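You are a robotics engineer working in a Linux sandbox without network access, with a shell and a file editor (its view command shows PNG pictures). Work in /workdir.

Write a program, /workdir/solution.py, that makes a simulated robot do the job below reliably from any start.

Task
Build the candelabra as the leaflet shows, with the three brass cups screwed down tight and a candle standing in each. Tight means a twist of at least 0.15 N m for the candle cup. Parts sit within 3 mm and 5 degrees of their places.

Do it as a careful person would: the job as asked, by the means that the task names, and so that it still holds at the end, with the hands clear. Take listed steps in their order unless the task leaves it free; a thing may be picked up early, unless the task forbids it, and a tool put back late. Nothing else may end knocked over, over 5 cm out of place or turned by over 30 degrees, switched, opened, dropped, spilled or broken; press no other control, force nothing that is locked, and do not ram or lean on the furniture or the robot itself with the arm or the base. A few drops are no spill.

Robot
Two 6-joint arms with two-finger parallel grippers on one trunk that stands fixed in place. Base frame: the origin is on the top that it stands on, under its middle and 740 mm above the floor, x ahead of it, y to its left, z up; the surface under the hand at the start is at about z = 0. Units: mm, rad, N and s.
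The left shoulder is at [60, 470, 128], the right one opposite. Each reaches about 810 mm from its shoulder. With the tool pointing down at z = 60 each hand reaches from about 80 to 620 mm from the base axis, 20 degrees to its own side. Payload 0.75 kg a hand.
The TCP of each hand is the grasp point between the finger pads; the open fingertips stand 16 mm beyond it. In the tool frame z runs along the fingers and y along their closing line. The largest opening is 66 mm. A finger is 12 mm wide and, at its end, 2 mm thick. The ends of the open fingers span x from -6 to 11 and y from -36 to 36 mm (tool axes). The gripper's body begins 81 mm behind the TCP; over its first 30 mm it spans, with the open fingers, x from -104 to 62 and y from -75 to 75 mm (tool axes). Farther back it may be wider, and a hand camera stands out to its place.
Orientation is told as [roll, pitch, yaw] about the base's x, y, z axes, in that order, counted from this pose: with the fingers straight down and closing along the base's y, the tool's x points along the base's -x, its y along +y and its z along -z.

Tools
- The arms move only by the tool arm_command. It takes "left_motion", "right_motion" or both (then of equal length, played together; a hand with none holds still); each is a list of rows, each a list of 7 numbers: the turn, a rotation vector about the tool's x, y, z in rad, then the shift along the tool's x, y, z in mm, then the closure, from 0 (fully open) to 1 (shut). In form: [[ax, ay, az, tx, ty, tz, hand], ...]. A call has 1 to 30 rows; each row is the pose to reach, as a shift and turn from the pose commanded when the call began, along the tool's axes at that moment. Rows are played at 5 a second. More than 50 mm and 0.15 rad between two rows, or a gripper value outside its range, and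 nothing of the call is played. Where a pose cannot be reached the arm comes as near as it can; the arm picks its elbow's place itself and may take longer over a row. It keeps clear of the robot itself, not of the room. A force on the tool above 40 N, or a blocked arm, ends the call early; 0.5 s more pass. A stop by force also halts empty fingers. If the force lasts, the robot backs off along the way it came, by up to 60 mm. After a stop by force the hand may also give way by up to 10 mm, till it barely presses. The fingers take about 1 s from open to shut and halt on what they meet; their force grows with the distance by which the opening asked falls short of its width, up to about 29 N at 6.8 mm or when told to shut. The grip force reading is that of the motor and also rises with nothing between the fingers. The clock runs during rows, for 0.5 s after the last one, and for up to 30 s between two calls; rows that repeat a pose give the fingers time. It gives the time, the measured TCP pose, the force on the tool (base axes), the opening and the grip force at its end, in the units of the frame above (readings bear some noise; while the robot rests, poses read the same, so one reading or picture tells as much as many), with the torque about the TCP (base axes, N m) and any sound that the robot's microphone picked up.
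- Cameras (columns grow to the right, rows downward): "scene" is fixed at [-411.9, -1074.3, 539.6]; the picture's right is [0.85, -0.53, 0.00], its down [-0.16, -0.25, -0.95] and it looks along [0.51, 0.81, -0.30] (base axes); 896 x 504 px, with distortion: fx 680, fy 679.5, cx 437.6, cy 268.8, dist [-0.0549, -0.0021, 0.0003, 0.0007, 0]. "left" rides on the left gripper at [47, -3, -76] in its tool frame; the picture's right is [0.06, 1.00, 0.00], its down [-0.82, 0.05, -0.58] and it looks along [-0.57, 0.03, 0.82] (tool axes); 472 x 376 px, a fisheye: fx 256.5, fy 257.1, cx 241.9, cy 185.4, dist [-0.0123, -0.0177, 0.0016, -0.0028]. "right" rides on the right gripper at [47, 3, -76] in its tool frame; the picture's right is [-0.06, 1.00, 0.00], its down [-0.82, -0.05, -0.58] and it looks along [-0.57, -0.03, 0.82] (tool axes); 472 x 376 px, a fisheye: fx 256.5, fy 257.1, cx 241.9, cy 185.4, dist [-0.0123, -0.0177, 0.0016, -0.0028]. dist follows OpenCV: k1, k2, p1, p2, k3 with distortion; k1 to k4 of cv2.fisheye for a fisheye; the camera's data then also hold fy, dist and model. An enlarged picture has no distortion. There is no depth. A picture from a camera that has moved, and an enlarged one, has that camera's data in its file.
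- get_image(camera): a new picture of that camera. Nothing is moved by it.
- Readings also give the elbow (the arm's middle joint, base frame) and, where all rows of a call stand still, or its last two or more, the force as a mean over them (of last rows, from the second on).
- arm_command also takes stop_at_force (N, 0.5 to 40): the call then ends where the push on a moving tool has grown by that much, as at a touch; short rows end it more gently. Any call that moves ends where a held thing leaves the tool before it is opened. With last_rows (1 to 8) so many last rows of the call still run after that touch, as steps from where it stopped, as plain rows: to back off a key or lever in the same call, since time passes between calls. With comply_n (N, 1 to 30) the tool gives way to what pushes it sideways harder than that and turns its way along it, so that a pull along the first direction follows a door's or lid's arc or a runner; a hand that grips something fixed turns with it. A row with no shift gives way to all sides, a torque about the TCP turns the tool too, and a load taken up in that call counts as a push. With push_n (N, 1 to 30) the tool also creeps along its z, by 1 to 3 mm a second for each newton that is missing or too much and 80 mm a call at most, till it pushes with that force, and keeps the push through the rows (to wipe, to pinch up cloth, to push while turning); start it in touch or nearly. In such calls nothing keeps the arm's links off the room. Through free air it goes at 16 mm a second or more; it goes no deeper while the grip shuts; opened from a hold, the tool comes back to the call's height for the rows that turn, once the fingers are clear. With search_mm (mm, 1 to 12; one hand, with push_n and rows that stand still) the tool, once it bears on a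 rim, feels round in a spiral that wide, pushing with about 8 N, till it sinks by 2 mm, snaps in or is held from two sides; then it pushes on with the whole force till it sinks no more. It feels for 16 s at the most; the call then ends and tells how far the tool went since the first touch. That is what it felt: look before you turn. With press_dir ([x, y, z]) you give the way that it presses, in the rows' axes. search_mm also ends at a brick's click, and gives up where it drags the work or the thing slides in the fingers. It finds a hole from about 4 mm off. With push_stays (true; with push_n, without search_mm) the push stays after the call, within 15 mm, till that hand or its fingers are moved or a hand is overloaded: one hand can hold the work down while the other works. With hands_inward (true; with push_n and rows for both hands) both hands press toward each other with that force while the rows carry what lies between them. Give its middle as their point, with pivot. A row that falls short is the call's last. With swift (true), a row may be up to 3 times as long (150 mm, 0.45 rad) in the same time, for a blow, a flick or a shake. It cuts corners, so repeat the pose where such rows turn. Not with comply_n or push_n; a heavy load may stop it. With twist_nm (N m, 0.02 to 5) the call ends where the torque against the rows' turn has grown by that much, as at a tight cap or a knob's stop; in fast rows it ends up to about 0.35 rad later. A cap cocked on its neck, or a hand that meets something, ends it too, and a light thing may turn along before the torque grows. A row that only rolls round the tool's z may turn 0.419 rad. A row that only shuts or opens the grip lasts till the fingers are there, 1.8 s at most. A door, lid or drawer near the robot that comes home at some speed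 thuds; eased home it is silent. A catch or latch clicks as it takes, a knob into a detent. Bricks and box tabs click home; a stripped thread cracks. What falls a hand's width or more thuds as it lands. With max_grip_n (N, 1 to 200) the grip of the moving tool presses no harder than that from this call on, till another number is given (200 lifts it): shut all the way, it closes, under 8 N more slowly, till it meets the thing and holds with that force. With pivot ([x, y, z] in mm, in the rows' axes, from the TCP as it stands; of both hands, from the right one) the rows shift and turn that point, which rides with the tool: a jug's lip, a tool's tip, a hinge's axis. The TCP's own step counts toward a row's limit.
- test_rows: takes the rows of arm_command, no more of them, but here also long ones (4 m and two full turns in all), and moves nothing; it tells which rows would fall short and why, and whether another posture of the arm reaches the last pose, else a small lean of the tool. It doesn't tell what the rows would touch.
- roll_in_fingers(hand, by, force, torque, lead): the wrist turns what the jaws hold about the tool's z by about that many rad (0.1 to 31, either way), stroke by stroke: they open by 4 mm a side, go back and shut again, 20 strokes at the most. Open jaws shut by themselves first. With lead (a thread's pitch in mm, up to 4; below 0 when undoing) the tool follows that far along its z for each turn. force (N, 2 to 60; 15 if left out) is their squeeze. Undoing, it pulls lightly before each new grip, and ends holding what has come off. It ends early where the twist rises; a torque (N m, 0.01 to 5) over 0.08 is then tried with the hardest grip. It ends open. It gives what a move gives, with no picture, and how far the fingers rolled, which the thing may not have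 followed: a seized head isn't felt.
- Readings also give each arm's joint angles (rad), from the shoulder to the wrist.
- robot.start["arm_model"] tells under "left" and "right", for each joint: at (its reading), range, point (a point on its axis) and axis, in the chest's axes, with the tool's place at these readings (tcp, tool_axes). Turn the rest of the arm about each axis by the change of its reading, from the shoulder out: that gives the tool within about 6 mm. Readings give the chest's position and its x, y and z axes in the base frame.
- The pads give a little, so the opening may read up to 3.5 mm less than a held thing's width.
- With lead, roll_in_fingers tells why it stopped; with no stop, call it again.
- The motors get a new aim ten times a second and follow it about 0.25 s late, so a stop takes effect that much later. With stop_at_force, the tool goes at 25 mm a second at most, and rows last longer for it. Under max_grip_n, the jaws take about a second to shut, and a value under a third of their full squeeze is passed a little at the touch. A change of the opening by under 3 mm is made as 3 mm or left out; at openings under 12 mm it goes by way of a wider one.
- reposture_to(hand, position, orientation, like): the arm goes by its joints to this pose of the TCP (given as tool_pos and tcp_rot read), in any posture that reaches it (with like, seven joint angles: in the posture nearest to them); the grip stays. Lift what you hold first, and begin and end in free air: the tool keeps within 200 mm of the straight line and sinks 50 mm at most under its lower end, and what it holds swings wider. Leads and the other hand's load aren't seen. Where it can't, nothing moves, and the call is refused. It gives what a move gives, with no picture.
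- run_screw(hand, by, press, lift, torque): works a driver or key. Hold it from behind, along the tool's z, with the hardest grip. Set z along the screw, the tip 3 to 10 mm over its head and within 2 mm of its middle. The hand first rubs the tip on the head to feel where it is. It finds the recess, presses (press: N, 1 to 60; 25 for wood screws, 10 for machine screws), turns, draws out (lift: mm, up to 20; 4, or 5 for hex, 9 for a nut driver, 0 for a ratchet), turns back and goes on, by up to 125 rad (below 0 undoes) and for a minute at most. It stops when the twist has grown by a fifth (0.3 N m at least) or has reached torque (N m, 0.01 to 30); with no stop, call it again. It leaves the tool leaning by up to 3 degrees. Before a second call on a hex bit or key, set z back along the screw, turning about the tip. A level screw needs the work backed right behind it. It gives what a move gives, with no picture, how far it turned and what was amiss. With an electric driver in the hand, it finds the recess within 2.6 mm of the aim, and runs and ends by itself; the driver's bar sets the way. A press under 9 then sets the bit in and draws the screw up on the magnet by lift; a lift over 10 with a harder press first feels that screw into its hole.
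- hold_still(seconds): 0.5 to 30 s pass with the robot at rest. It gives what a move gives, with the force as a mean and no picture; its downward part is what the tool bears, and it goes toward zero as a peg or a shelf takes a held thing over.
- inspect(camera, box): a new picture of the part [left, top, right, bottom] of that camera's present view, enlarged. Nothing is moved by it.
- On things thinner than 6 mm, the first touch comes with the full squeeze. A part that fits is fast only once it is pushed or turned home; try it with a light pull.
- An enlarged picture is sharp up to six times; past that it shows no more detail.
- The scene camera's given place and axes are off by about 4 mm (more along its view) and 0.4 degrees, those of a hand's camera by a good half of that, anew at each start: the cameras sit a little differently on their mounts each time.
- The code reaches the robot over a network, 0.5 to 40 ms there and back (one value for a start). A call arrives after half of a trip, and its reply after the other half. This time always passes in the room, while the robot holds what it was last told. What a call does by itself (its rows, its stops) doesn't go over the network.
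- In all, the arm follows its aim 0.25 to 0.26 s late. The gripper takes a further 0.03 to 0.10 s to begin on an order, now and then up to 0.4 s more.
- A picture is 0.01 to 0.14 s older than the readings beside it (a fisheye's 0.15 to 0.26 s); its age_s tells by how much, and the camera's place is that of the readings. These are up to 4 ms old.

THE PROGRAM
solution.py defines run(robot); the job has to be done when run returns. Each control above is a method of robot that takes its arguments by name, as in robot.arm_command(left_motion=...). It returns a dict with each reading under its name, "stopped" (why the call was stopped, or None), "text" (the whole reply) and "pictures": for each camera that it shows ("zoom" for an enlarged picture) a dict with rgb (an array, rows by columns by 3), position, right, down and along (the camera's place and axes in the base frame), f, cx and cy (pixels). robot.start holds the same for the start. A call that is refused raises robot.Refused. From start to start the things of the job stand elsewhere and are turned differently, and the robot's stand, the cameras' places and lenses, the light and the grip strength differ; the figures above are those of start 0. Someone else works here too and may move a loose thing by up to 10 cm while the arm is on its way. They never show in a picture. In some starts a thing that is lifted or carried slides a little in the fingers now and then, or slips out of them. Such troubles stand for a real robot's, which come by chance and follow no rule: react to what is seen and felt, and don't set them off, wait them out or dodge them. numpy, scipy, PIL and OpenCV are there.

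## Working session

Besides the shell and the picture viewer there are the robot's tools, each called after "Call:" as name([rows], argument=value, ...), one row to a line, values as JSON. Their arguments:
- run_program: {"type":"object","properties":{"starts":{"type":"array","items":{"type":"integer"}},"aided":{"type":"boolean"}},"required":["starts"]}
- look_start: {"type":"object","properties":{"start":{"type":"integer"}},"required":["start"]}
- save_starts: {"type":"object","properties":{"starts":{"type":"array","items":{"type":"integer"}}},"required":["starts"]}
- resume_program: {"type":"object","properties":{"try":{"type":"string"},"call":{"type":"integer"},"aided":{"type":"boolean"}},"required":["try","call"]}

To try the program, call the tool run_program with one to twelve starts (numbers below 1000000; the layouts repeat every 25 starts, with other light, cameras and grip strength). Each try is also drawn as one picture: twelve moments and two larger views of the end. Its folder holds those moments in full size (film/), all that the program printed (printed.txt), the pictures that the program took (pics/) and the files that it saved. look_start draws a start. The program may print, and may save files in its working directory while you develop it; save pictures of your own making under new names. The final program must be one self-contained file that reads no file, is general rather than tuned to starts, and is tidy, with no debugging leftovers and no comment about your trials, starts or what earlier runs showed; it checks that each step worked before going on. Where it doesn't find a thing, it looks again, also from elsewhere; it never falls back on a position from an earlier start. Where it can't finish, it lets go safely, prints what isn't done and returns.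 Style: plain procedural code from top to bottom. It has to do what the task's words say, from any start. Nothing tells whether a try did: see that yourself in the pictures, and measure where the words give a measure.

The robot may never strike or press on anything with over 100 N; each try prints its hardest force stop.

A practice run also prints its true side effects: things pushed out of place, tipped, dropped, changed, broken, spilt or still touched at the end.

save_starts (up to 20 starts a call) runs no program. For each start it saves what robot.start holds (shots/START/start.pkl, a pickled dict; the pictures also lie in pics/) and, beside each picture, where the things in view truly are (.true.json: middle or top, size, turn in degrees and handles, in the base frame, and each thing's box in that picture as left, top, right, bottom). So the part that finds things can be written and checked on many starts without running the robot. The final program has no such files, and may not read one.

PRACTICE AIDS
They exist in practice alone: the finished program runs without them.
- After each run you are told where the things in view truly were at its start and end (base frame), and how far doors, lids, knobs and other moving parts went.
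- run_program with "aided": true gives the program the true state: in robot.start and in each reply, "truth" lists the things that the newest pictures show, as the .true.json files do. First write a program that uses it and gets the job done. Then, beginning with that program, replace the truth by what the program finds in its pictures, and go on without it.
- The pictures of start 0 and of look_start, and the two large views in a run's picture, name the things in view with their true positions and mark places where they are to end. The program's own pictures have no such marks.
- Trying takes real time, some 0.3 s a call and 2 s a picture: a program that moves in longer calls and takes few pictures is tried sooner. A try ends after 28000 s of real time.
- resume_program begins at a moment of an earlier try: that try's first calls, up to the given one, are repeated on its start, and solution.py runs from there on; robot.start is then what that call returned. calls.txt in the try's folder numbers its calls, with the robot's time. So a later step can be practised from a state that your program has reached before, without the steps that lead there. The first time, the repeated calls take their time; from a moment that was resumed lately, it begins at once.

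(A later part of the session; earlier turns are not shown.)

```bash
cd /workdir; cat dev/vis0.py dev/geo.py; cat dev/tab.txt
```

```text
import numpy as np, cv2
from scipy.spatial.transform import Rotation as Rot
def rv(R): return Rot.from_matrix(R).as_rotvec()
def rm(w): return Rot.from_rotvec(w).as_matrix()
# profile rows: r, z, crease flag, silhouette flag of the segment that follows
PROF=dict(
 foot=[(0,0,0,0),(62,0,1,1),(62,6,1,1),(60,6,0,1),(59.5,10,0,1),(56,17,0,1),(49,24,0,1),(40,29,0,1),(30,32.7,0,1),(18,35,0,0),(4,35,0,0),(0,35,0,0)],
 rod=[(0,35,0,0),(4,35,1,1),(4,152.5,1,1),(3.7,152.6,0,1),(3.7,163.5,0,1),(3.3,164,0,1),(3.05,166,1,0),(0,166,0,0)],
 stem=[(4.6,1.5,0,0),(6,0,0,0),(17,0,1,1),(17,4,1,1),(13,8,0,1),(17,13,0,1),(21,20,0,1),(24.5,28,0,1),(26,37,0,1),(24.6,46,0,1),(21,53,0,1),(16.5,58.7,0,1),(12,63,0,1),(12,70,0,1),(14,72,1,1),(14,75,1,0),(6,75,1,0),(4.6,73.5,1,0)],
 collar=[(4.6,1.2,0,0),(5.8,0,0,0),(11,0,1,1),(14,3,1,1),(14,11,1,1),(11,14,1,0),(5.8,14,1,0),(4.6,12.8,1,0)],
 hub=[(4.6,1.2,0,0),(5.8,0,0,0),(11,0,1,1),(13,2,1,1),(13,28,1,1),(11,30,1,0),(5.8,30,1,0),(4.6,28.8,1,0)],
 stud=[(0,-12,0,0),(5,-12,1,1),(11,-3.8,1,1),(11,0,1,0),(3.7,0,1,1),(3.7,10.5,0,1),(3.3,11,0,1),(3.05,13,1,0),(0,13,0,0)],
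 pan=[(4.6,0,0,0),(13,0,1,1),(14,2,0,1),(24,5,0,1),(26,7,1,1),(26,13,1,0),(24,13,1,0),(22.5,8,1,0),(13,5,0,0),(4.6,4,1,0)],
 cup=[(3.4,9,0,0),(3.4,0,0,0),(9,0,1,1),(9,2.5,0,1),(7.5,5,0,1),(7.5,9,0,1),(14,12.7,1,1),(14,32,0,1),(15,33,1,1),(15,36,1,0),(12.3,36,1,0),(10.9,34,1,0),(10.9,15,0,0),(0,15,0,0),(0,9,0,0)],
 candle=[(0,0,0,0),(9.5,0,1,1),(10.5,1.5,0,1),(10.5,118,0,1),(8.2,132,0,1),(2.5,140,1,0),(0,140,0,0)],
)
def make(prof):
    p=np.array(prof,float); z0=p[:,1].min()-1; s=8
    m=np.zeros((int((p[:,1].max()+2-z0)*s),int((p[:,0].max()+2)*s)),np.uint8)
    cv2.fillPoly(m,[np.int32(np.round(np.c_[p[:,0],p[:,1]-z0]*s*16))],1,shift=4)
    m=cv2.erode(m,np.ones((5,5),np.uint8),borderType=cv2.BORDER_REPLICATE)
    return dict(p=p,mask=m>0,z0=z0)
SHAPE={k:make(v) for k,v in PROF.items()}
def hidden(shape,P,C):
    "P,C in the shape's frame"
    p=shape['p']; mid=np.array([0,0,(p[:,1].max()+p[:,1].min())/2]); rad=np.hypot(p[:,0].max(),np.ptp(p[:,1])/2)
    D=C-P; L=np.linalg.norm(D,axis=1); D=D/L[:,None]
    t0=((mid-P)*D).sum(1); h2=rad**2-(((mid-P)**2).sum(1)-t0**2)
    out=np.zeros(len(P),bool); k=np.where(h2>0)[0]
    if len(k)==0: return out
    a=np.maximum(t0[k]-np.sqrt(h2[k]),0.3); b=np.minimum(t0[k]+np.sqrt(h2[k]),L[k]); b=np.maximum(a,b)
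    t=a[:,None]+(b-a)[:,None]*np.linspace(0,1,int(min(100,3*rad)))
    X=P[k,None]+D[k,None]*t[...,None]; m=shape['mask']
    ri=np.minimum((np.hypot(X[...,0],X[...,1])*8+.5).astype(int),m.shape[1]-1); zi=np.clip(((X[...,2]-shape['z0'])*8+.5).astype(int),0,m.shape[0]-1)
    out[k]=m[zi,ri].any(1); return out
def outline(shape,C,step):
    "edge points, tangents, (vertex, fraction, angle); C = camera in the shape's frame"
    p=shape['p']; n=len(p); d=np.roll(p[:,:2],-1,0)-p[:,:2]; ln=np.hypot(*d.T); nr,nz=d[:,1]/np.maximum(ln,1e-9),-d[:,0]/np.maximum(ln,1e-9)
    rho,phi=np.hypot(C[0],C[1]),np.arctan2(C[1],C[0]); I=[]
    face=lambda i,a: nr[i]*(rho*np.cos(a-phi)-p[i,0])+nz[i]*(C[2]-p[i,1])>0
    for i in range(n):
        r=p[i,0]
        if r>0:
            k=int(max(12,2*np.pi*r/step)); a=phi+(np.arange(k)+.5)*2*np.pi/k
            f0,f1=face(i-1,a),face(i,a); convex=d[i-1,0]*d[i,1]-d[i-1,1]*d[i,0]>0
            ok=((f0!=f1)&convex&bool(p[i,2] or p[i,3] or p[i-1,3]))|(f0&f1&bool(p[i,2]))
            I+=[np.c_[np.full(ok.sum(),i),np.zeros(ok.sum()),a[ok],np.zeros(ok.sum())]]
        if p[i,3] and abs(nr[i])>1e-3 and ln[i]>step*.4:
            c=(r-nz[i]*(C[2]-p[i,1])/nr[i])/max(rho,1e-6)
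            if abs(c)<1:
                k=int(max(1,round(ln[i]/step))); f=(np.arange(k)+.5)/k
                for s in(1,-1): I+=[np.c_[np.full(k,i),f,np.full(k,phi+s*np.arccos(c)),np.ones(k)]]
    I=np.vstack(I); i=I[:,0].astype(int); rz=p[i,:2]+d[i]*I[:,1:2]; c,s=np.cos(I[:,2]),np.sin(I[:,2])
    P=np.c_[rz[:,0]*c,rz[:,0]*s,rz[:,1]]
    T=np.where(I[:,3:4]>0,np.c_[d[i,0]*c,d[i,0]*s,d[i,1]]/np.maximum(ln[i,None],1e-9),np.c_[-s,c,0*c])
    ok=~hidden(shape,P,C)
    return P[ok],T[ok],I[ok]
def pix(pic,Q): return Q[...,:2]/Q[...,2:]*pic['f']+[pic['cx'],pic['cy']]
def prep(pic):
    if 'img' not in pic: pic['img']=cv2.GaussianBlur(pic['rgb'].astype(np.float32),(0,0),0.8)
    return pic['img']
def find_edges(pic,uv,nrm,reach):
    img=prep(pic); w=int(np.ceil(reach))+2; s=np.arange(-w,w+1,dtype=np.float32); tg=np.c_[-nrm[:,1],nrm[:,0]]
    def strip(o):
        X=(uv+o*tg)[:,None]+nrm[:,None]*s[None,:,None]; return cv2.remap(img,X.astype(np.float32),None,cv2.INTER_LINEAR,borderMode=cv2.BORDER_REPLICATE)
    A,B,C=strip(-1.5),strip(0),strip(1.5); V=(A+B+C)/3
    g=np.linalg.norm(V[:,2:]-V[:,:-2],axis=2)/2; cross=np.linalg.norm(C-A,axis=2)[:,1:-1]/3
    m=g[:,1:-1]; peak=(m>=g[:,:-2])&(m>g[:,2:]); off=s[2:-2]+0.5*(g[:,:-2]-g[:,2:])/np.minimum(g[:,:-2]-2*m+g[:,2:],-1e-6)*peak
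    q=np.clip((m-1.0)/5,0,1)*np.clip(1.3-2*cross[:,1:-1]/np.maximum(m,1e-3),0,1)*peak
    sc=q*(1+0.15*np.log1p(m))*np.exp(-0.5*(off/(reach*0.6))**2); k=sc.argmax(1); r=np.arange(len(uv))
    return off[r,k],q[r,k]
def samples(pic,objs,k,npts=None,step=None):
    "objs: list of (name,t,R) in the camera frame; visible outline of the k-th"
    name,t,R=objs[k]; sh=SHAPE[name]; C=-R.T@t
    if step is None: step=max(0.5,5*np.linalg.norm(t+R[:,2]*sh['p'][:,1].mean())/pic['f'])
    P,T,I=outline(sh,C,step); Q=P@R.T+t; ok=Q[:,2]>15
    Q[~ok]=[0,0,1]; uv=pix(pic,Q); H,W=pic['rgb'].shape[:2]
    ok&=(uv>4).all(1)&(uv[:,0]<W-5)&(uv[:,1]<H-5)
    P,T,I,Q,uv=P[ok],T[ok],I[ok],Q[ok],uv[ok]; ok=np.ones(len(P),bool)
    for j,(n2,t2,R2) in enumerate(objs):
        if j!=k and len(P): ok&=~hidden(SHAPE[n2],(Q-t2)@R2,-R2.T@t2)
    d=pix(pic,Q+0.01*T@R.T)-uv; d/=np.maximum(np.linalg.norm(d,axis=1,keepdims=True),1e-9)
    return P[ok],I[ok],uv[ok],np.c_[-d[:,1],d[:,0]][ok]
def draw(pic,objs,scale=1):
    im=cv2.resize(pic['rgb'],None,fx=scale,fy=scale,interpolation=cv2.INTER_CUBIC)
    for k in range(len(objs)):
        P,I,uv,n=samples(pic,objs,k)
        if not len(P): continue
        o,q=find_edges(pic,uv,n,3)
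        for u,a,b in zip(uv,o,q): cv2.circle(im,tuple(np.int32(((u+.5)*scale-.5)*16)),16,(0,255,0) if abs(a)<1.2 and b>.2 else (255,0,0),-1,cv2.LINE_AA,4)
    return im
def response(pic,spread):
    key=('resp',spread)
    if key not in pic:
        img=prep(pic); gx=cv2.Sobel(img,-1,1,0)/8; gy=cv2.Sobel(img,-1,0,1)/8
        a,b,c=(gx*gx).sum(2),(gy*gy).sum(2),(gx*gy).sum(2); g=np.sqrt(a+b); ang=0.5*np.arctan2(2*c,a-b)
        s=np.clip((g-1.5)/5,0,1); out=[]
        for k in range(12):
            r=(s*np.cos(ang-k*np.pi/12)**16).astype(np.float32)
            r=cv2.GaussianBlur(r,(0,0),spread); out.append(np.pad(r,1))
        out=np.array(out); pic[key]=out-out.mean(0)*0.8
    return pic[key]
def shift_scores(pic,Q,nrm,shifts,spread):
    R=response(pic,spread); b=np.round(np.arctan2(nrm[:,1],nrm[:,0])/(np.pi/12)).astype(int)%12
    uv=pix(pic,Q[None]+shifts[:,None]); x=np.clip(uv[...,0]+1.5,0,R.shape[2]-1).astype(int); y=np.clip(uv[...,1]+1.5,0,R.shape[1]-1).astype(int)
    return R[b[None],y,x].mean(1)
def skew(v): return np.array([[0,-v[2],v[1]],[v[2],0,-v[0]],[-v[1],v[0],0]])
def rigid_fit(pic,objs,sig_t=5,sig_r=0.04,coarse=12,reaches=(8,6,4,3,2,2),fit=None):
    "moves all objs rigidly in the camera frame; returns objs, quality"
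    fit=range(len(objs)) if fit is None else fit
    def gather(objs):
        S=[samples(pic,objs,k) for k in fit]
        return np.vstack([s[0]@objs[k][2].T+objs[k][1] for s,k in zip(S,fit)]),np.vstack([s[2] for s in S]),np.vstack([s[3] for s in S])
    Q,uv,n=gather(objs)
    if len(Q)<10: return objs,0
    if coarse:
        for rng,ns in((coarse,20),(coarse/8,6)):
            Q,uv,n=gather(objs); m=Q.mean(0); e=m/np.linalg.norm(m); a=np.cross(e,[0,1,0]); a/=np.linalg.norm(a); b=np.cross(e,a)
            g=np.linspace(-rng,rng,2*ns+1); dz=np.linspace(-1,1,7)*max(rng*.8,2)
            sh=(g[:,None,None,None]*a+g[None,:,None,None]*b+dz[None,None,:,None]*e).reshape(-1,3)
            sub=np.linspace(0,len(Q)-1,min(len(Q),250)).astype(int)
            sc=shift_scores(pic,Q[sub],n[sub],sh,round(max(1,0.7*rng/ns*pic['f']/m[2]),1)); objs=[(nm,t+sh[sc.argmax()],R) for nm,t,R in objs]
    acc=np.zeros(6)
    for reach in reaches:
        Q,uv,n=gather(objs); m=Q.mean(0); o,q=find_edges(pic,uv,n,reach)
        Jq=pic['f']/Q[:,2:]*np.c_[n,-(n*Q[:,:2]).sum(1)/Q[:,2]]; J=np.c_[Jq,np.cross(Q-m,Jq)]
        x=np.zeros(6); Pr=np.diag([sig_t**-2.]*3+[sig_r**-2.]*3)
        for it in range(4):
            w=q/(1+((o-J@x)/(reach*.25))**2)**2/(reach*.25)**2*0.2
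            x=np.linalg.solve(J.T@(J*w[:,None])+Pr,J.T@(w*o)-Pr@acc)
        acc+=x; D=rm(x[3:]); objs=[(nm,D@(t-m)+m+x[:3],D@R) for nm,t,R in objs]
    return objs,np.mean((np.abs(o-J@x)<1)*(q>.2))
import numpy as np, cv2
from scipy.spatial.transform import Rotation as Rot
def camR(p): return np.array([p['right'],p['down'],p['along']],float).T
def proj_cam(p,Q):
    Q=np.atleast_2d(Q)
    fy=p.get('fy',p['f'])
    if p.get('model')=='fisheye':
        r=np.hypot(Q[:,0],Q[:,1]); th=np.arctan2(r,Q[:,2]); k=p['dist']; t2=th*th
        td=th*(1+t2*(k[0]+t2*(k[1]+t2*(k[2]+t2*k[3]))))
        s=td/np.maximum(r,1e-9)
        return np.c_[p['f']*Q[:,0]*s+p['cx'],fy*Q[:,1]*s+p['cy']]
    x=Q[:,0]/Q[:,2]; y=Q[:,1]/Q[:,2]
    if 'dist' in p:
        k=p['dist']; r2=x*x+y*y; s=1+k[0]*r2+k[1]*r2*r2+k[4]*r2**3
        x,y=x*s+2*k[2]*x*y+k[3]*(r2+2*x*x), y*s+k[2]*(r2+2*y*y)+2*k[3]*x*y
    return np.c_[p['f']*x+p['cx'],fy*y+p['cy']]
def proj(p,P,pose=None):
    c,R=pose if pose else (np.array(p['position']),camR(p))
    return proj_cam(p,(np.atleast_2d(P)-c)@R)
def circle(c,r,z,n=40):
    a=np.linspace(0,2*np.pi,n,endpoint=False)
    return np.c_[c[0]+r*np.cos(a),c[1]+r*np.sin(a),np.full(n,z)]
== 0 L [323.2, 140.9, 219.9] R [326.6, -131.9, 219.3] cam [ -411.9 -1074.3   539.6] 680.0 (504, 896, 3) 256.5 (376, 472, 3) [60.0, 470.0, 0.0] [60.0, -470.0, 0.0]
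    brass arm [202.0, 26.0, 56.0] (270,-310,42|-90)
    brass collar [28.0, 28.0, 14.0] (204,-384,19|-177)
    candelabra foot [124.0, 124.0, 166.0] (242,92,83|-114)
    candle cup [30.0, 30.0, 36.0] (282,265,30|180) (282,350,30|180) (282,435,30|180)
    china stem [52.0, 49.0, 75.0] (195,-250,50|180)
    dinner candle [21.0, 21.0, 140.0] (365,-405,78|180) (365,-345,78|180) (365,-285,78|180)
    drip pan [52.0, 52.0, 13.0] (215,304,19|178) (219,449,19|-179) (224,374,19|176)
    leaflet [420.0, 193.0, 265.0] (441,364,133|-90)
== 1 L [434.3, 331.5, 219.8] R [349.8, -51.5, 218.0] cam [  49.9 1403.6  391.6] 680.0 (504, 896, 3) 256.5 (376, 472, 3) [60.0, 470.0, 0.0] [60.0, -470.0, 0.0]
    brass arm [202.0, 26.0, 56.0] (320,-260,42|-90)
    brass collar [28.0, 28.0, 14.0] (261,-255,19|-178)
    candelabra foot [124.0, 124.0, 166.0] (298,180,83|-75)
    candle cup [30.0, 30.0, 36.0] (332,315,30|180) (332,400,30|180) (332,485,30|180)
    china stem [52.0, 49.0, 75.0] (245,-200,50|180)
    dinner candle [21.0, 21.0, 140.0] (415,-355,78|180) (415,-295,78|180) (415,-235,78|180)
    drip pan [52.0, 52.0, 13.0] (248,315,19|180) (248,400,19|180) (269,472,19|-174)
    leaflet [420.0, 193.0, 265.0] (571,378,133|-109)
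== 2 L [326.0, 134.6, 219.5] R [328.8, -127.9, 267.5] cam [-376.1  726.4  562.6] 680.0 (504, 896, 3) 256.5 (376, 472, 3) [60.0, 470.0, 0.0] [60.0, -470.0, 0.0]
    brass arm [202.0, 26.0, 56.0] (320,-310,42|-90)
    brass collar [28.0, 28.0, 14.0] (267,-345,19|-164)
    candelabra foot [124.0, 124.0, 166.0] (281,79,83|-75)
    candle cup [30.0, 30.0, 36.0] (332,265,30|180) (332,350,30|180) (332,435,30|180)
    china stem [52.0, 49.0, 75.0] (245,-250,50|180)
    dinner candle [21.0, 21.0, 140.0] (415,-405,78|180) (415,-345,78|180) (415,-285,78|180)
    drip pan [52.0, 52.0, 13.0] (248,350,19|180) (248,435,19|180) (275,271,19|-178)
    leaflet [420.0, 193.0, 265.0] (662,374,133|-89)
== 3 L [309.9, 169.9, 287.1] R [319.6, -149.5, 273.5] cam [ 132.2 -941.3  414.8] 680.0 (504, 896, 3) 256.5 (376, 472, 3) [60.0, 470.0, 0.0] [60.0, -470.0, 0.0]
    brass arm [202.0, 26.0, 56.0] (320,-310,42|-90)
    brass collar [28.0, 28.0, 14.0] (264,-322,19|175)
    candelabra foot [124.0, 124.0, 166.0] (268,102,83|-89)
    candle cup [30.0, 30.0, 36.0] (332,265,30|180) (332,350,30|180) (332,435,30|180)
    china stem [52.0, 49.0, 75.0] (245,-250,50|180)
    dinner candle [21.0, 21.0, 140.0] (415,-405,78|180) (415,-345,78|180) (415,-285,78|180)
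    drip pan [52.0, 52.0, 13.0] (248,265,19|180) (248,350,19|180) (248,435,19|180)
    leaflet [420.0, 193.0, 265.0] (588,347,133|-75)
== 4 L [325.8, 262.6, 293.2] R [340.4, -92.4, 218.9] cam [-228.1  859.3  551.1] 646.7 (504, 896, 3) 256.5 (376, 472, 3) [60.0, 470.0, 0.0] [60.0, -470.0, 0.0]
    brass arm [202.0, 26.0, 56.0] (270,-260,42|-90)
    brass collar [28.0, 28.0, 14.0] (217,-344,19|179)
    candelabra foot [124.0, 124.0, 166.0] (238,123,83|-95)
    candle cup [30.0, 30.0, 36.0] (282,315,30|180) (282,400,30|180) (282,485,30|180)
    china stem [52.0, 49.0, 75.0] (195,-200,50|180)
    dinner candle [21.0, 21.0, 140.0] (365,-355,78|180) (365,-295,78|180) (365,-235,78|180)
    drip pan [52.0, 52.0, 13.0] (198,315,19|180) (198,400,19|180) (224,482,19|175)
    leaflet [420.0, 193.0, 265.0] (444,337,133|-93)
== 5 L [289.5, 202.5, 306.9] R [348.4, -54.8, 218.1] cam [-457.5 -952.8  722.9] 680.0 (504, 896, 3) 256.5 (376, 472, 3) [60.0, 470.0, 0.0] [60.0, -470.0, 0.0]
    brass arm [202.0, 26.0, 56.0] (270,-260,42|-90)
    brass collar [28.0, 28.0, 14.0] (193,-282,19|178)
    candelabra foot [124.0, 124.0, 166.0] (242,139,83|-84)
    candle cup [30.0, 30.0, 36.0] (282,315,30|180) (282,400,30|180) (282,485,30|180)
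    china stem [52.0, 49.0, 75.0] (195,-200,50|180)
    dinner candle [21.0, 21.0, 140.0] (365,-355,78|180) (365,-295,78|180) (365,-235,78|180)
    drip pan [52.0, 52.0, 13.0] (198,315,19|180) (198,400,19|180) (198,485,19|180)
    leaflet [420.0, 193.0, 265.0] (510,407,133|-91)
== 6 L [310.7, 168.5, 247.9] R [336.4, -107.1, 243.8] cam [227.5 986.5 407.7] 658.0 (504, 896, 3) 256.5 (376, 472, 3) [60.0, 470.0, 0.0] [60.0, -470.0, 0.0]
    brass arm [202.0, 26.0, 56.0] (320,-310,42|-90)
    brass collar [28.0, 28.0, 14.0] (275,-328,19|174)
    candelabra foot [124.0, 124.0, 166.0] (246,92,83|-109)
    candle cup [30.0, 30.0, 36.0] (332,265,30|180) (332,350,30|180) (332,435,30|180)
    china stem [52.0, 49.0, 75.0] (245,-250,50|180)
    dinner candle [21.0, 21.0, 140.0] (415,-405,78|180) (415,-345,78|180) (415,-285,78|180)
    drip pan [52.0, 52.0, 13.0] (248,350,19|180) (248,435,19|180) (273,266,19|-178)
    leaflet [420.0, 193.0, 265.0] (655,305,133|-93)
== 7 L [329.8, 124.0, 219.7] R [329.4, -127.0, 256.3] cam [  53.6 -926.7  371.1] 680.0 (504, 896, 3) 256.5 (376, 472, 3) [60.0, 470.0, 0.0] [60.0, -470.0, 0.0]
    brass arm [202.0, 26.0, 56.0] (320,-310,42|-90)
    brass collar [28.0, 28.0, 14.0] (253,-335,19|-177)
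    candelabra foot [124.0, 124.0, 166.0] (259,96,83|-105)
    candle cup [30.0, 30.0, 36.0] (332,265,30|180) (332,350,30|180) (332,435,30|180)
    china stem [52.0, 49.0, 75.0] (245,-250,50|180)
    dinner candle [21.0, 21.0, 140.0] (415,-405,78|180) (415,-345,78|180) (415,-285,78|180)
    drip pan [52.0, 52.0, 13.0] (248,265,19|180) (248,350,19|180) (272,440,19|177)
    leaflet [420.0, 193.0, 265.0] (597,341,133|-80)
== 8 L [364.8, 201.9, 219.7] R [340.8, -91.2, 218.3] cam [ 159.  1339.2  679.9] 680.0 (504, 896, 3) 256.5 (376, 472, 3) [60.0, 470.0, 0.0] [60.0, -470.0, 0.0]
    brass arm [202.0, 26.0, 56.0] (320,-260,42|-90)
    brass collar [28.0, 28.0, 14.0] (267,-316,19|-174)
    candelabra foot [124.0, 124.0, 166.0] (314,151,83|-119)
    candle cup [30.0, 30.0, 36.0] (332,315,30|180) (332,400,30|180) (332,485,30|180)
    china stem [52.0, 49.0, 75.0] (245,-200,50|180)
    dinner candle [21.0, 21.0, 140.0] (415,-355,78|180) (415,-295,78|180) (415,-235,78|180)
    drip pan [52.0, 52.0, 13.0] (248,315,19|180) (270,472,19|179) (272,384,19|-175)
    leaflet [420.0, 193.0, 265.0] (617,386,133|-100)
== 9 L [320.7, 148.6, 276.2] R [339.9, -94.4, 218.7] cam [  73.  -844.4  468.3] 680.0 (504, 896, 3) 256.5 (376, 472, 3) [60.0, 470.0, 0.0] [60.0, -470.0, 0.0]
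    brass arm [202.0, 26.0, 56.0] (320,-310,42|-90)
    brass collar [28.0, 28.0, 14.0] (258,-346,19|178)
    candelabra foot [124.0, 124.0, 166.0] (276,135,83|-90)
    candle cup [30.0, 30.0, 36.0] (332,265,30|180) (332,350,30|180) (332,435,30|180)
    china stem [52.0, 49.0, 75.0] (245,-250,50|180)
    dinner candle [21.0, 21.0, 140.0] (415,-405,78|180) (415,-345,78|180) (415,-285,78|180)
    drip pan [52.0, 52.0, 13.0] (248,350,19|180) (248,435,19|180) (273,259,19|175)
    leaflet [420.0, 193.0, 265.0] (622,244,133|-86)
== 10 L [324.4, 137.7, 219.7] R [316.7, -154.1, 219.7] cam [  59.  1319.8  642. ] 680.0 (504, 896, 3) 256.5 (376, 472, 3) [60.0, 470.0, 0.0] [60.0, -470.0, 0.0]
    brass arm [202.0, 26.0, 56.0] (320,-310,42|-90)
    brass collar [28.0, 28.0, 14.0] (252,-307,19|171)
    candelabra foot [124.0, 124.0, 166.0] (300,95,83|-95)
    candle cup [30.0, 30.0, 36.0] (332,265,30|180) (332,350,30|180) (332,435,30|180)
    china stem [52.0, 49.0, 75.0] (245,-250,50|180)
    dinner candle [21.0, 21.0, 140.0] (415,-405,78|180) (415,-345,78|180) (415,-285,78|180)
    drip pan [52.0, 52.0, 13.0] (248,265,19|180) (248,435,19|180) (275,343,19|-178)
    leaflet [420.0, 193.0, 265.0] (647,382,133|-90)
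== 11 L [344.8, 235.6, 220.4] R [287.2, -30.4, 266.5] cam [  71.2 1028.9  487.6] 672.1 (504, 896, 3) 256.5 (376, 472, 3) [60.0, 470.0, 0.0] [60.0, -470.0, 0.0]
    brass arm [202.0, 26.0, 56.0] (270,-260,42|-90)
    brass collar [28.0, 28.0, 14.0] (225,-277,19|-170)
    candelabra foot [124.0, 124.0, 166.0] (244,145,83|-66)
    candle cup [30.0, 30.0, 36.0] (282,315,30|180) (282,400,30|180) (282,485,30|180)
    china stem [52.0, 49.0, 75.0] (195,-200,50|180)
    dinner candle [21.0, 21.0, 140.0] (365,-355,78|180) (365,-295,78|180) (365,-235,78|180)
    drip pan [52.0, 52.0, 13.0] (198,315,19|180) (198,400,19|180) (198,485,19|180)
    leaflet [420.0, 193.0, 265.0] (543,374,133|-107)
== 12 L [373.4, 185.3, 219.7] R [317.4, -152.9, 220.0] cam [  233.3 -1268.9   595.2] 680.0 (504, 896, 3) 256.5 (376, 472, 3) [60.0, 470.0, 0.0] [60.0, -470.0, 0.0]
    brass arm [202.0, 26.0, 56.0] (320,-310,42|-90)
    brass collar [28.0, 28.0, 14.0] (249,-310,19|162)
    candelabra foot [124.0, 124.0, 166.0] (319,92,83|-108)
    candle cup [30.0, 30.0, 36.0] (332,265,30|180) (332,350,30|180) (332,435,30|180)
    china stem [52.0, 49.0, 75.0] (245,-250,50|180)
    dinner candle [21.0, 21.0, 140.0] (415,-405,78|180) (415,-345,78|180) (415,-285,78|180)
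    drip pan [52.0, 52.0, 13.0] (248,265,19|180) (248,350,19|180) (248,435,19|180)
    leaflet [420.0, 193.0, 265.0] (616,345,133|-71)
== 13 L [312.7, 164.6, 274.1] R [323.4, -140.6, 219.9] cam [ 77.1 910.8 443.9] 636.6 (504, 896, 3) 256.5 (376, 472, 3) [60.0, 470.0, 0.0] [60.0, -470.0, 0.0]
    brass arm [202.0, 26.0, 56.0] (320,-310,42|-90)
    brass collar [28.0, 28.0, 14.0] (257,-321,19|-152)
    candelabra foot [124.0, 124.0, 166.0] (284,79,83|-64)
    candle cup [30.0, 30.0, 36.0] (332,265,30|180) (332,350,30|180) (332,435,30|180)
    china stem [52.0, 49.0, 75.0] (245,-250,50|180)
    dinner candle [21.0, 21.0, 140.0] (415,-405,78|180) (415,-345,78|180) (415,-285,78|180)
    drip pan [52.0, 52.0, 13.0] (248,350,19|180) (271,258,19|-175) (275,433,19|-179)
    leaflet [420.0, 193.0, 265.0] (612,296,133|-84)
== 14 L [302.8, 183.8, 246.3] R [280.4, -68.0, 246.0] cam [ -8.  941.2 539.7] 651.8 (504, 896, 3) 256.5 (376, 472, 3) [60.0, 470.0, 0.0] [60.0, -470.0, 0.0]
    brass arm [202.0, 26.0, 56.0] (320,-260,42|-90)
    brass collar [28.0, 28.0, 14.0] (242,-327,19|175)
    candelabra foot [124.0, 124.0, 166.0] (319,138,83|-58)
    candle cup [30.0, 30.0, 36.0] (332,315,30|180) (332,400,30|180) (332,485,30|180)
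    china stem [52.0, 49.0, 75.0] (245,-200,50|180)
    dinner candle [21.0, 21.0, 140.0] (415,-355,78|180) (415,-295,78|180) (415,-235,78|180)
    drip pan [52.0, 52.0, 13.0] (248,400,19|180) (248,483,19|179) (267,330,19|176)
    leaflet [420.0, 193.0, 265.0] (593,368,133|-88)
== 15 L [304.1, 180.1, 281.5] R [331.0, -121.4, 254.9] cam [ 107.4 -922.6  334.3] 680.0 (504, 896, 3) 256.5 (376, 472, 3) [60.0, 470.0, 0.0] [60.0, -470.0, 0.0]
    brass arm [202.0, 26.0, 56.0] (320,-310,42|-90)
    brass collar [28.0, 28.0, 14.0] (267,-390,19|-177)
    candelabra foot [124.0, 124.0, 166.0] (306,102,83|-94)
    candle cup [30.0, 30.0, 36.0] (332,265,30|180) (332,350,30|180) (332,435,30|180)
    china stem [52.0, 49.0, 75.0] (245,-250,50|180)
    dinner candle [21.0, 21.0, 140.0] (415,-405,78|-180) (415,-345,78|-180) (415,-285,78|-180)
    drip pan [52.0, 52.0, 13.0] (248,265,19|-180) (248,350,19|-180) (248,435,19|-180)
    leaflet [420.0, 193.0, 265.0] (615,222,133|-74)
== 16 L [318.8, 271.1, 272.8] R [287.8, -11.6, 218.1] cam [ 212.6 1022.6  401.1] 644.5 (504, 896, 3) 256.5 (376, 472, 3) [60.0, 470.0, 0.0] [60.0, -470.0, 0.0]
    brass arm [202.0, 26.0, 56.0] (270,-260,42|-90)
    brass collar [28.0, 28.0, 14.0] (197,-263,19|161)
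    candelabra foot [124.0, 124.0, 166.0] (192,183,83|-103)
    candle cup [30.0, 30.0, 36.0] (282,315,30|180) (282,400,30|180) (282,485,30|180)
    china stem [52.0, 49.0, 75.0] (195,-200,50|180)
    dinner candle [21.0, 21.0, 140.0] (365,-355,78|180) (365,-295,78|180) (365,-235,78|180)
    drip pan [52.0, 52.0, 13.0] (198,313,19|179) (198,400,19|180) (198,485,19|180)
    leaflet [420.0, 193.0, 265.0] (475,351,133|-103)
== 17 L [412.4, 303.6, 220.1] R [338.3, -99.0, 219.1] cam [   1.4 1363.1  574.4] 680.0 (504, 896, 3) 256.5 (376, 472, 3) [60.0, 470.0, 0.0] [60.0, -470.0, 0.0]
    brass arm [202.0, 26.0, 56.0] (270,-260,42|-90)
    brass collar [28.0, 28.0, 14.0] (211,-328,19|168)
    candelabra foot [124.0, 124.0, 166.0] (207,119,83|-96)
    candle cup [30.0, 30.0, 36.0] (282,315,30|180) (282,400,30|180) (282,485,30|180)
    china stem [52.0, 49.0, 75.0] (195,-200,50|180)
    dinner candle [21.0, 21.0, 140.0] (365,-355,78|180) (365,-295,78|180) (365,-235,78|180)
    drip pan [52.0, 52.0, 13.0] (198,315,19|180) (198,400,19|180) (198,485,19|180)
    leaflet [420.0, 193.0, 265.0] (559,374,133|-106)
== 18 L [348.2, 231.1, 249.3] R [343.7, -77.3, 218.5] cam [   71.5 -1649.8   538.8] 680.0 (504, 896, 3) 256.5 (376, 472, 3) [60.0, 470.0, 0.0] [60.0, -470.0, 0.0]
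    brass arm [202.0, 26.0, 56.0] (320,-310,42|-90)
    brass collar [28.0, 28.0, 14.0] (266,-315,19|155)
    candelabra foot [124.0, 124.0, 166.0] (245,116,83|-85)
    candle cup [30.0, 30.0, 36.0] (332,265,30|180) (332,350,30|180) (332,435,30|180)
    china stem [52.0, 49.0, 75.0] (245,-250,50|180)
    dinner candle [21.0, 21.0, 140.0] (415,-405,78|180) (415,-345,78|180) (415,-285,78|180)
    drip pan [52.0, 52.0, 13.0] (264,373,19|179) (270,294,19|-174) (270,446,19|-180)
    leaflet [420.0, 193.0, 265.0] (610,294,133|-75)
== 19 L [275.3, 223.0, 301.8] R [346.8, -65.3, 218.2] cam [211.5 998.3 467.1] 634.7 (504, 896, 3) 256.5 (376, 472, 3) [60.0, 470.0, 0.0] [60.0, -470.0, 0.0]
    brass arm [202.0, 26.0, 56.0] (270,-260,42|-90)
    brass collar [28.0, 28.0, 14.0] (214,-325,19|169)
    candelabra foot [124.0, 124.0, 166.0] (224,141,83|-126)
    candle cup [30.0, 30.0, 36.0] (282,315,30|180) (282,400,30|180) (282,485,30|180)
    china stem [52.0, 49.0, 75.0] (195,-200,50|180)
    dinner candle [21.0, 21.0, 140.0] (365,-355,78|180) (365,-295,78|180) (365,-235,78|180)
    drip pan [52.0, 52.0, 13.0] (198,315,19|180) (198,485,19|180) (222,383,19|178)
    leaflet [420.0, 193.0, 265.0] (484,345,133|-105)
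== 20 L [276.1, 221.6, 327.6] R [350.6, -41.8, 218.6] cam [ 130.6 1017.2  550. ] 670.9 (504, 896, 3) 256.5 (376, 472, 3) [60.0, 470.0, 0.0] [60.0, -470.0, 0.0]
    brass arm [202.0, 26.0, 56.0] (270,-260,42|-90)
    brass collar [28.0, 28.0, 14.0] (225,-299,19|174)
    candelabra foot [124.0, 124.0, 166.0] (209,135,83|-84)
    candle cup [30.0, 30.0, 36.0] (282,315,30|180) (282,400,30|180) (282,485,30|180)
    china stem [52.0, 49.0, 75.0] (195,-200,50|180)
    dinner candle [21.0, 21.0, 140.0] (365,-355,78|180) (365,-295,78|180) (365,-235,78|180)
    drip pan [52.0, 52.0, 13.0] (198,315,19|180) (198,400,19|180) (221,469,19|-175)
    leaflet [420.0, 193.0, 265.0] (540,376,133|-108)
== 21 L [371.4, 188.9, 219.8] R [338.6, -98.4, 218.6] cam [-131.7 1205.6  425.6] 680.0 (504, 896, 3) 256.5 (376, 472, 3) [60.0, 470.0, 0.0] [60.0, -470.0, 0.0]
    brass arm [202.0, 26.0, 56.0] (320,-310,42|-90)
    brass collar [28.0, 28.0, 14.0] (257,-378,19|155)
    candelabra foot [124.0, 124.0, 166.0] (243,82,83|-87)
    candle cup [30.0, 30.0, 36.0] (332,265,30|180) (332,350,30|180) (332,435,30|180)
    china stem [52.0, 49.0, 75.0] (245,-250,50|180)
    dinner candle [21.0, 21.0, 140.0] (415,-405,78|180) (415,-345,78|180) (415,-285,78|180)
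    drip pan [52.0, 52.0, 13.0] (248,265,19|180) (248,435,19|180) (271,362,19|-176)
    leaflet [420.0, 193.0, 265.0] (642,240,133|-86)
== 22 L [299.5, 188.1, 294.8] R [329.6, -127.0, 219.4] cam [-387.5  577.5  553.6] 680.0 (504, 896, 3) 256.5 (376, 472, 3) [60.0, 470.0, 0.0] [60.0, -470.0, 0.0]
    brass arm [202.0, 26.0, 56.0] (320,-310,42|-90)
    brass collar [28.0, 28.0, 14.0] (274,-376,19|162)
    candelabra foot [124.0, 124.0, 166.0] (225,110,83|-69)
    candle cup [30.0, 30.0, 36.0] (332,265,30|180) (332,350,30|180) (332,435,30|180)
    china stem [52.0, 49.0, 75.0] (245,-250,50|180)
    dinner candle [21.0, 21.0, 140.0] (415,-405,78|180) (415,-345,78|180) (415,-285,78|180)
    drip pan [52.0, 52.0, 13.0] (248,265,19|180) (248,350,19|173) (248,435,19|180)
    leaflet [420.0, 193.0, 265.0] (599,296,133|-76)
== 23 L [323.9, 264.0, 260.7] R [286.0, -37.1, 218.4] cam [-45.3 951.  416.4] 664.6 (504, 896, 3) 256.5 (376, 472, 3) [60.0, 470.0, 0.0] [60.0, -470.0, 0.0]
    brass arm [202.0, 26.0, 56.0] (320,-260,42|-90)
    brass collar [28.0, 28.0, 14.0] (265,-258,19|-156)
    candelabra foot [124.0, 124.0, 166.0] (262,125,83|-85)
    candle cup [30.0, 30.0, 36.0] (332,315,30|180) (332,400,30|180) (332,485,30|180)
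    china stem [52.0, 49.0, 75.0] (245,-200,50|180)
    dinner candle [21.0, 21.0, 140.0] (415,-355,78|180) (415,-295,78|180) (415,-235,78|180)
    drip pan [52.0, 52.0, 13.0] (248,400,19|180) (248,485,19|180) (273,311,19|-176)
    leaflet [420.0, 193.0, 265.0] (559,385,133|-80)
== 24 L [352.7, 223.6, 247.4] R [349.7, -48.9, 218.1] cam [-428.  -584.4  467.8] 680.0 (504, 896, 3) 256.5 (376, 472, 3) [60.0, 470.0, 0.0] [60.0, -470.0, 0.0]
    brass arm [202.0, 26.0, 56.0] (320,-260,42|-90)
    brass collar [28.0, 28.0, 14.0] (248,-269,19|178)
    candelabra foot [124.0, 124.0, 166.0] (239,133,83|-85)
    candle cup [30.0, 30.0, 36.0] (332,315,30|180) (332,400,30|180) (332,485,30|180)
    china stem [52.0, 49.0, 75.0] (245,-200,50|180)
    dinner candle [21.0, 21.0, 140.0] (415,-355,78|180) (415,-295,78|180) (415,-235,78|180)
    drip pan [52.0, 52.0, 13.0] (248,485,19|180) (271,338,19|-175) (272,413,19|-172)
    leaflet [420.0, 193.0, 265.0] (573,386,133|-99)
```

View /workdir/start0/pics/000_scene.png

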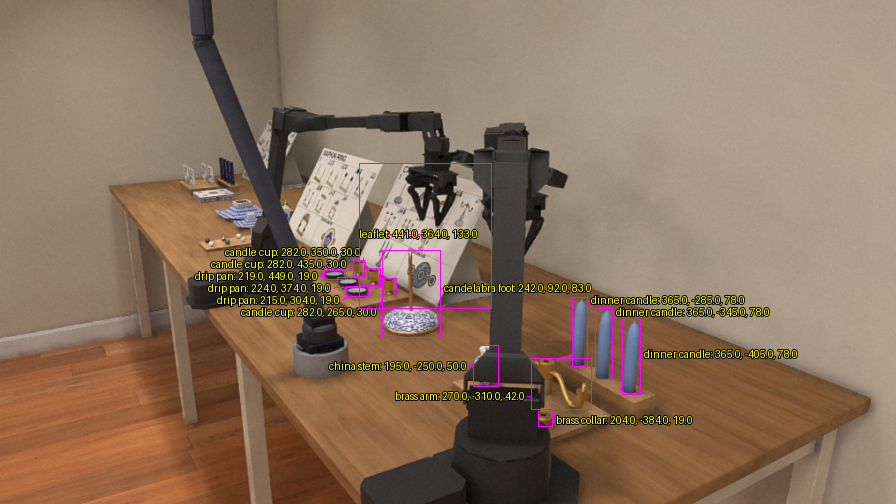

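```bash
cd /workdir; cat dev/exp5.py dev/an2.py dev/an3.py dev/mont.py dev/plot.py; ls runs runs/009_start3 | head -40; cat runs/009_start3/printed.txt | tail -20
```

```text
import sys; sys.path.insert(0,'/workdir/dev')
from lib0 import *
def jgo(h,q):
    q0=qcmd(h); L=[fk(h,q0+(q-q0)*t) for t in np.linspace(0,1,41)]
    n=int(max(max(np.linalg.norm(a[0]-b[0])/42,np.linalg.norm(rv(a[1].T@b[1]))/0.135) for a,b in zip(L,L[1:]))*40)+1
    if min(l[0][2] for l in L)<195: return False
    play(h,[fk(h,q0+(q-q0)*k/n) for k in range(1,n+1)]); return True
def run(robot):
    init(robot); rng=np.random.default_rng(1)
    try:
        foot=np.array(things('candelabra foot')[0]['centre']); arm=np.array(things('brass arm')[0]['centre']); cup=np.array(things('candle cup')[1]['centre'])
        go('left',[230,400,300],R0)
        for h,T in(('right',[arm+[0,0,10]]*14+[foot]*14),('left',[cup+[-42,0,0]]*12+[foot]*16)):
            for tg in T:
                for trial in range(3000):
                    rad=np.arctan2(*(tg-SH[h])[1::-1]); tilt=rng.uniform(-.3,1.0)
                    R=aim(rad+rng.uniform(-.6,.6),tilt,rng.uniform(-1.5,1.5) if tilt<.3 else rng.uniform(-.3,.3))
                    view=R@S['mount'][h][1]@np.array([rng.uniform(-.1,.1),-0.5,0.87])
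                    p=tg-view*rng.uniform(190,330)-R@S['mount'][h][0]
                    q=ik(h,p,R,qcmd(h))
                    if q is None or p[2]<205 or p[0]>350 or p[0]<140 or q[2]<.6 or q[2]>2.4 or abs(q[3])>1.2 or not .35<q[4]<2.05 or abs(q[5])>2.4 or abs(q[0])>1.35 or (p-199*R[:,2])[0]<130: continue
                    if jgo(h,q): break
                else: continue
                time.sleep(.6); look(h,tg,105,tag='cal')
            go(h,S['cmd'][h][0]+[0,0,30]); go(h,[230,-350 if h=='right' else 400,280],R0)
    finally: save()
import sys; sys.path.insert(0,'/workdir/dev')
from lib0 import *; from mont import mont; from vis0 import *
from scipy.optimize import least_squares
def world(tr):
    W=[]
    for t in tr:
        x,y,z=t['centre']; n=t['name']
        if n=='candelabra foot': W+=[('foot',[x,y,0]),('rod',[x,y,0])]
        if n=='china stem': W+=[('stem',[x,y,12])]
        if n=='brass collar': W+=[('collar',[x,y,12])]
        if n=='brass arm': W+=[('hub',[x,y,40]),('stud',[x,y-90,54]),('stud',[x,y+90,54])]
        if n=='drip pan': W+=[('pan',[x,y,12])]
        if n=='candle cup': W+=[('cup',[x,y,12])]
        if n=='dinner candle': W+=[('candle',[x,y,8])]
    return [(n,np.array(p,float)) for n,p in W]
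def qcam(e,mount):
    pic=e['pic']; Rt=camR(pic)@mount[1].T; return ik(e['h'],pic['position']-Rt@mount[0],Rt,joints(e['h'],e['read']))
def model(h,q,x,mount):
    p,R=fk(h,q+x[:6]); D=rm(x[6:9]); return p+R@(D@mount[0]+x[9:12]),R@D@mount[1]
def info(pic,objs):
    S_=[samples(pic,objs,k) for k in range(len(objs))]
    Q=np.vstack([s[0]@o[2].T+o[1] for s,o in zip(S_,objs)]); uv=np.vstack([s[2] for s in S_]); n=np.vstack([s[3] for s in S_])
    o,q=find_edges(pic,uv,n,2); Jq=pic['f']/Q[:,2:]*np.c_[n,-(n*Q[:,:2]).sum(1)/Q[:,2]]; J=np.c_[Jq,np.cross(Q,Jq)]
    w=q/(1+(o/.5)**2)**2/.25*0.03
    return J.T@(J*w[:,None])
def resid(c,R,d):
    # motion of the world in the measured camera's frame
    D=R.T@d['R']; return d['L']@np.r_[R.T@(d['c']-c),rv(D)]
if __name__=='__main__':
  for s in map(int,sys.argv[1:]):
    L=pickle.load(open(f'runs/009_start{s}/log.pkl','rb')); out=[]; ims=[]
    for h in SH:
        x=np.zeros(12); data=[]; E=[e for e in L['pics'] if e['h']==h]; m=L['mount'][h]
        for rnd in range(2):
          for i,e in enumerate(E[:4] if rnd==0 else E):
            pic=e['pic']; q=qcam(e,m); c,R=model(h,q,x,m); W=world(e['truth'])
            objs=[(n,R.T@(p-c),R.T) for n,p in W]
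            o2,ql=rigid_fit(pic,objs,coarse=25 if len(data)<4 else 10,sig_t=20,sig_r=.1,reaches=(14,10,8,6,4,3,2,2) if len(data)<4 else (8,6,4,3,2,2))
            Rt=o2[0][2].T; ct=W[0][1]-Rt@o2[0][1]; I=info(pic,o2); I=np.linalg.inv(np.linalg.inv(I+np.eye(6)*1e-6)+np.diag([.3**2]*3+[.001**2]*3))
            d=dict(h=h,q=q,c=ct,R=Rt,L=np.linalg.cholesky(I).T,ql=ql,W=W,i=i,pic={k:v for k,v in pic.items() if k in('rgb','f','cx','cy')})
            if rnd: print(s,h,round(ql,2),q,'pred err',ct-c,np.degrees(rv(Rt@R.T))); out.append(d)
            if rnd and i%4==0: ims.append(draw(pic,o2))
            if ql>.5: data.append(d)
            x=least_squares(lambda x:np.r_[np.concatenate([resid(*model(h,d['q'],x,m),d) for d in data]+[[]]),x/([.04]*9+[4]*3)],x,loss='soft_l1',f_scale=2).x
            for k in list(pic):
                if k=='img' or isinstance(k,tuple): del pic[k]
        print(h,'x',np.degrees(x[:9]),x[9:])
    pickle.dump(dict(data=out,mount=L['mount']),open(f'dev/an2_{s}.pkl','wb')); mont(ims[:16],f'dev/an2_{s}.png',4)
import sys; sys.path.insert(0,'/workdir/dev')
from lib0 import *; from an2 import resid
from scipy.optimize import least_squares
def frames(q):
    A0=rz(q[0]); A=A0@ry(q[1]); B=A@ry(q[2]); B2=B@rz(q[3]); C=B2@ry(q[4]); D=C@rz(q[5])
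    e=A@[59.55,0,300]; w=e+B[:,2]*300
    return [(np.zeros(3),A0[:,2]),(np.zeros(3),A[:,1]),(e,B[:,1]),(w,B[:,2]),(w,C[:,1]),(w,C[:,2])],e,w,B,D
def torque(q):
    F,e,w,B,D=frames(q)
    M=[(1,.79,e*.7),(2,.32,e+B[:,2]*105),(3,.41,e+B[:,2]*250),(4,.115,w+D[:,2]*45),(5,.6,w+D@[-10,0,105])]
    return np.array([sum(m*9.81e-3*np.cross(c-F[j][0],[0,0,-1])@F[j][1] for k,m,c in M if k>=j) for j in range(6)])
G=dict(off=(6,.04),mrot=(3,.005),mtr=(3,2.5),sag=(5,.01),gain=(6,.02),cos=(6,.02),sin=(6,.02),link=(4,2),base=(3,3),btilt=(2,.01),twist=(4,.01),s2=(6,.01),c2=(6,.01))
def unpack(x,names):
    P={k:np.zeros(v[0]) for k,v in G.items()}; i=0
    for n in names: P[n]=x[i:i+G[n][0]]*G[n][1]; i+=G[n][0]
    return P
def model(h,q,tau,P,m):
    q=q+P['off']+np.r_[0,P['sag']]*tau+P['gain']*(q-[0,0,1.5,0,1.5,0])+P['cos']*np.cos(q)+P['sin']*np.sin(q)+P['s2']*np.sin(2*q)+P['c2']*np.cos(2*q)
    t=P['twist']; l=P['link']
    A=rm([*P['btilt'],0])@rz(q[0])@rm([t[0],0,0])@ry(q[1]); B=A@rm([t[1],0,t[2]])@ry(q[2]); C=B@rz(q[3])@rm([t[3],0,0])@ry(q[4]); R=C@rz(q[5])
    p=SH[h]+P['base']+A@[59.55,l[2],300+l[0]]+B@[l[3],0,300+l[1]]+C[:,2]*199.72
    return p+R@(m[0]+P['mtr']),R@rm(P['mrot'])@m[1]
sets=[]
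for s in(3,15,22,10):
    D=pickle.load(open(f'dev/an2_{s}.pkl','rb'))
    for h in SH:
        d=[x for x in D['data'] if x['h']==h and x['ql']>.55]
        for x in d: x['tau']=torque(x['q'])
        if len(d)>15: sets.append((s,h,d,D['mount'][h]))
def fit(S_,names):
    s,h,d,m=S_; n=sum(G[k][0] for k in names)
    def f(x):
        P=unpack(x,names); return np.r_[np.concatenate([resid(*model(h,e['q'],e['tau'],P,m),e) for e in d]),x]
    r=least_squares(f,np.zeros(n),loss='soft_l1',f_scale=2,max_nfev=40); P=unpack(r.x,names)
    E=np.array([np.r_[e['c']-c,np.degrees(rv(e['R']@R.T))] for e in d for c,R in [model(h,e['q'],e['tau'],P,m)]])
    return 2*r.cost/len(d),P,E
if __name__=='__main__':
  B=['off','mrot','mtr']
  for extra in eval(sys.argv[1]):
    R=[fit(S_,B+extra) for S_ in sets]
    print(extra,np.array([r[0] for r in R]),'rms',np.sqrt(np.mean(np.vstack([r[2] for r in R])**2,0)),flush=True)
    if len(sys.argv)>2:
        for k in B+extra:
            print(k); print(np.array([r[1][k]*(1e3 if G[k][1]<.5 else 1) for r in R]))
import sys
from PIL import Image, ImageDraw
def mont(files,out,cols=3,w=None,label=True):
    ims=[Image.open(f).convert('RGB') if isinstance(f,str) else Image.fromarray(f) for f in files]
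    if w: ims=[im.resize((w,int(im.height*w/im.width)),Image.LANCZOS) for im in ims]
    W=max(i.width for i in ims); H=max(i.height for i in ims)
    rows=(len(ims)+cols-1)//cols
    M=Image.new('RGB',(W*cols,H*rows))
    for k,im in enumerate(ims):
        M.paste(im,((k%cols)*W,(k//cols)*H))
        if label: ImageDraw.Draw(M).text(((k%cols)*W+3,(k//cols)*H+3),files[k].split('/')[-1] if isinstance(files[k],str) else str(k),fill=(0,255,0))
    M.save(out)
if __name__=='__main__':
    mont(sys.argv[4:],sys.argv[1],int(sys.argv[2]),int(sys.argv[3]) or None)
import numpy as np, cv2
def plots(panels,out,cols=3,W=600,H=330):
    "panels: list of (title,[(x,y),...])"
    ims=[]; C=[(200,0,0),(0,140,0),(0,0,220),(200,120,0),(150,0,150),(0,150,150),(0,0,0)]
    for title,ser in panels:
        im=np.full((H,W,3),255,np.uint8)
        X=np.concatenate([s[0] for s in ser]); Y=np.concatenate([s[1] for s in ser])
        x0,x1,y0,y1=X.min(),X.max()+1e-9,Y.min(),Y.max()+1e-9
        f=lambda x,y:(int(50+(x-x0)/(x1-x0)*(W-60)),int(H-25-(y-y0)/(y1-y0)*(H-50)))
        for t in np.linspace(0,1,5):
            y=y0+t*(y1-y0); cv2.line(im,f(x0,y),f(x1,y),(225,225,225)); cv2.putText(im,f'{y:.3g}',(0,f(x0,y)[1]),0,.38,(0,0,0))
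            x=x0+t*(x1-x0); cv2.line(im,f(x,y0),f(x,y1),(225,225,225)); cv2.putText(im,f'{x:.3g}',(f(x,y0)[0]-20,H-8),0,.38,(0,0,0))
        for k,s in enumerate(ser):
            P=[f(a,b) for a,b in zip(s[0],s[1])]
            if len(s)==2:
                for a,b in zip(P,P[1:]): cv2.line(im,a,b,C[k%7],1,cv2.LINE_AA)
            for a in P: cv2.circle(im,a,2,C[k%7],-1)
        cv2.putText(im,title,(60,14),0,.5,(0,0,0)); ims.append(im)
    while len(ims)%cols: ims.append(np.full((H,W,3),255,np.uint8))
    cv2.imwrite(out,np.vstack([np.hstack(ims[i:i+cols]) for i in range(0,len(ims),cols)])[:,:,::-1])
runs:
002_start1
004_start2
005_start3
006_start3
007_start12
007_start15
007_start3
008_start3
009_start10
009_start15
009_start22
009_start3

runs/009_start3:
calls.txt
film
film.png
log.pkl
pics
printed.txt
solution.py
```

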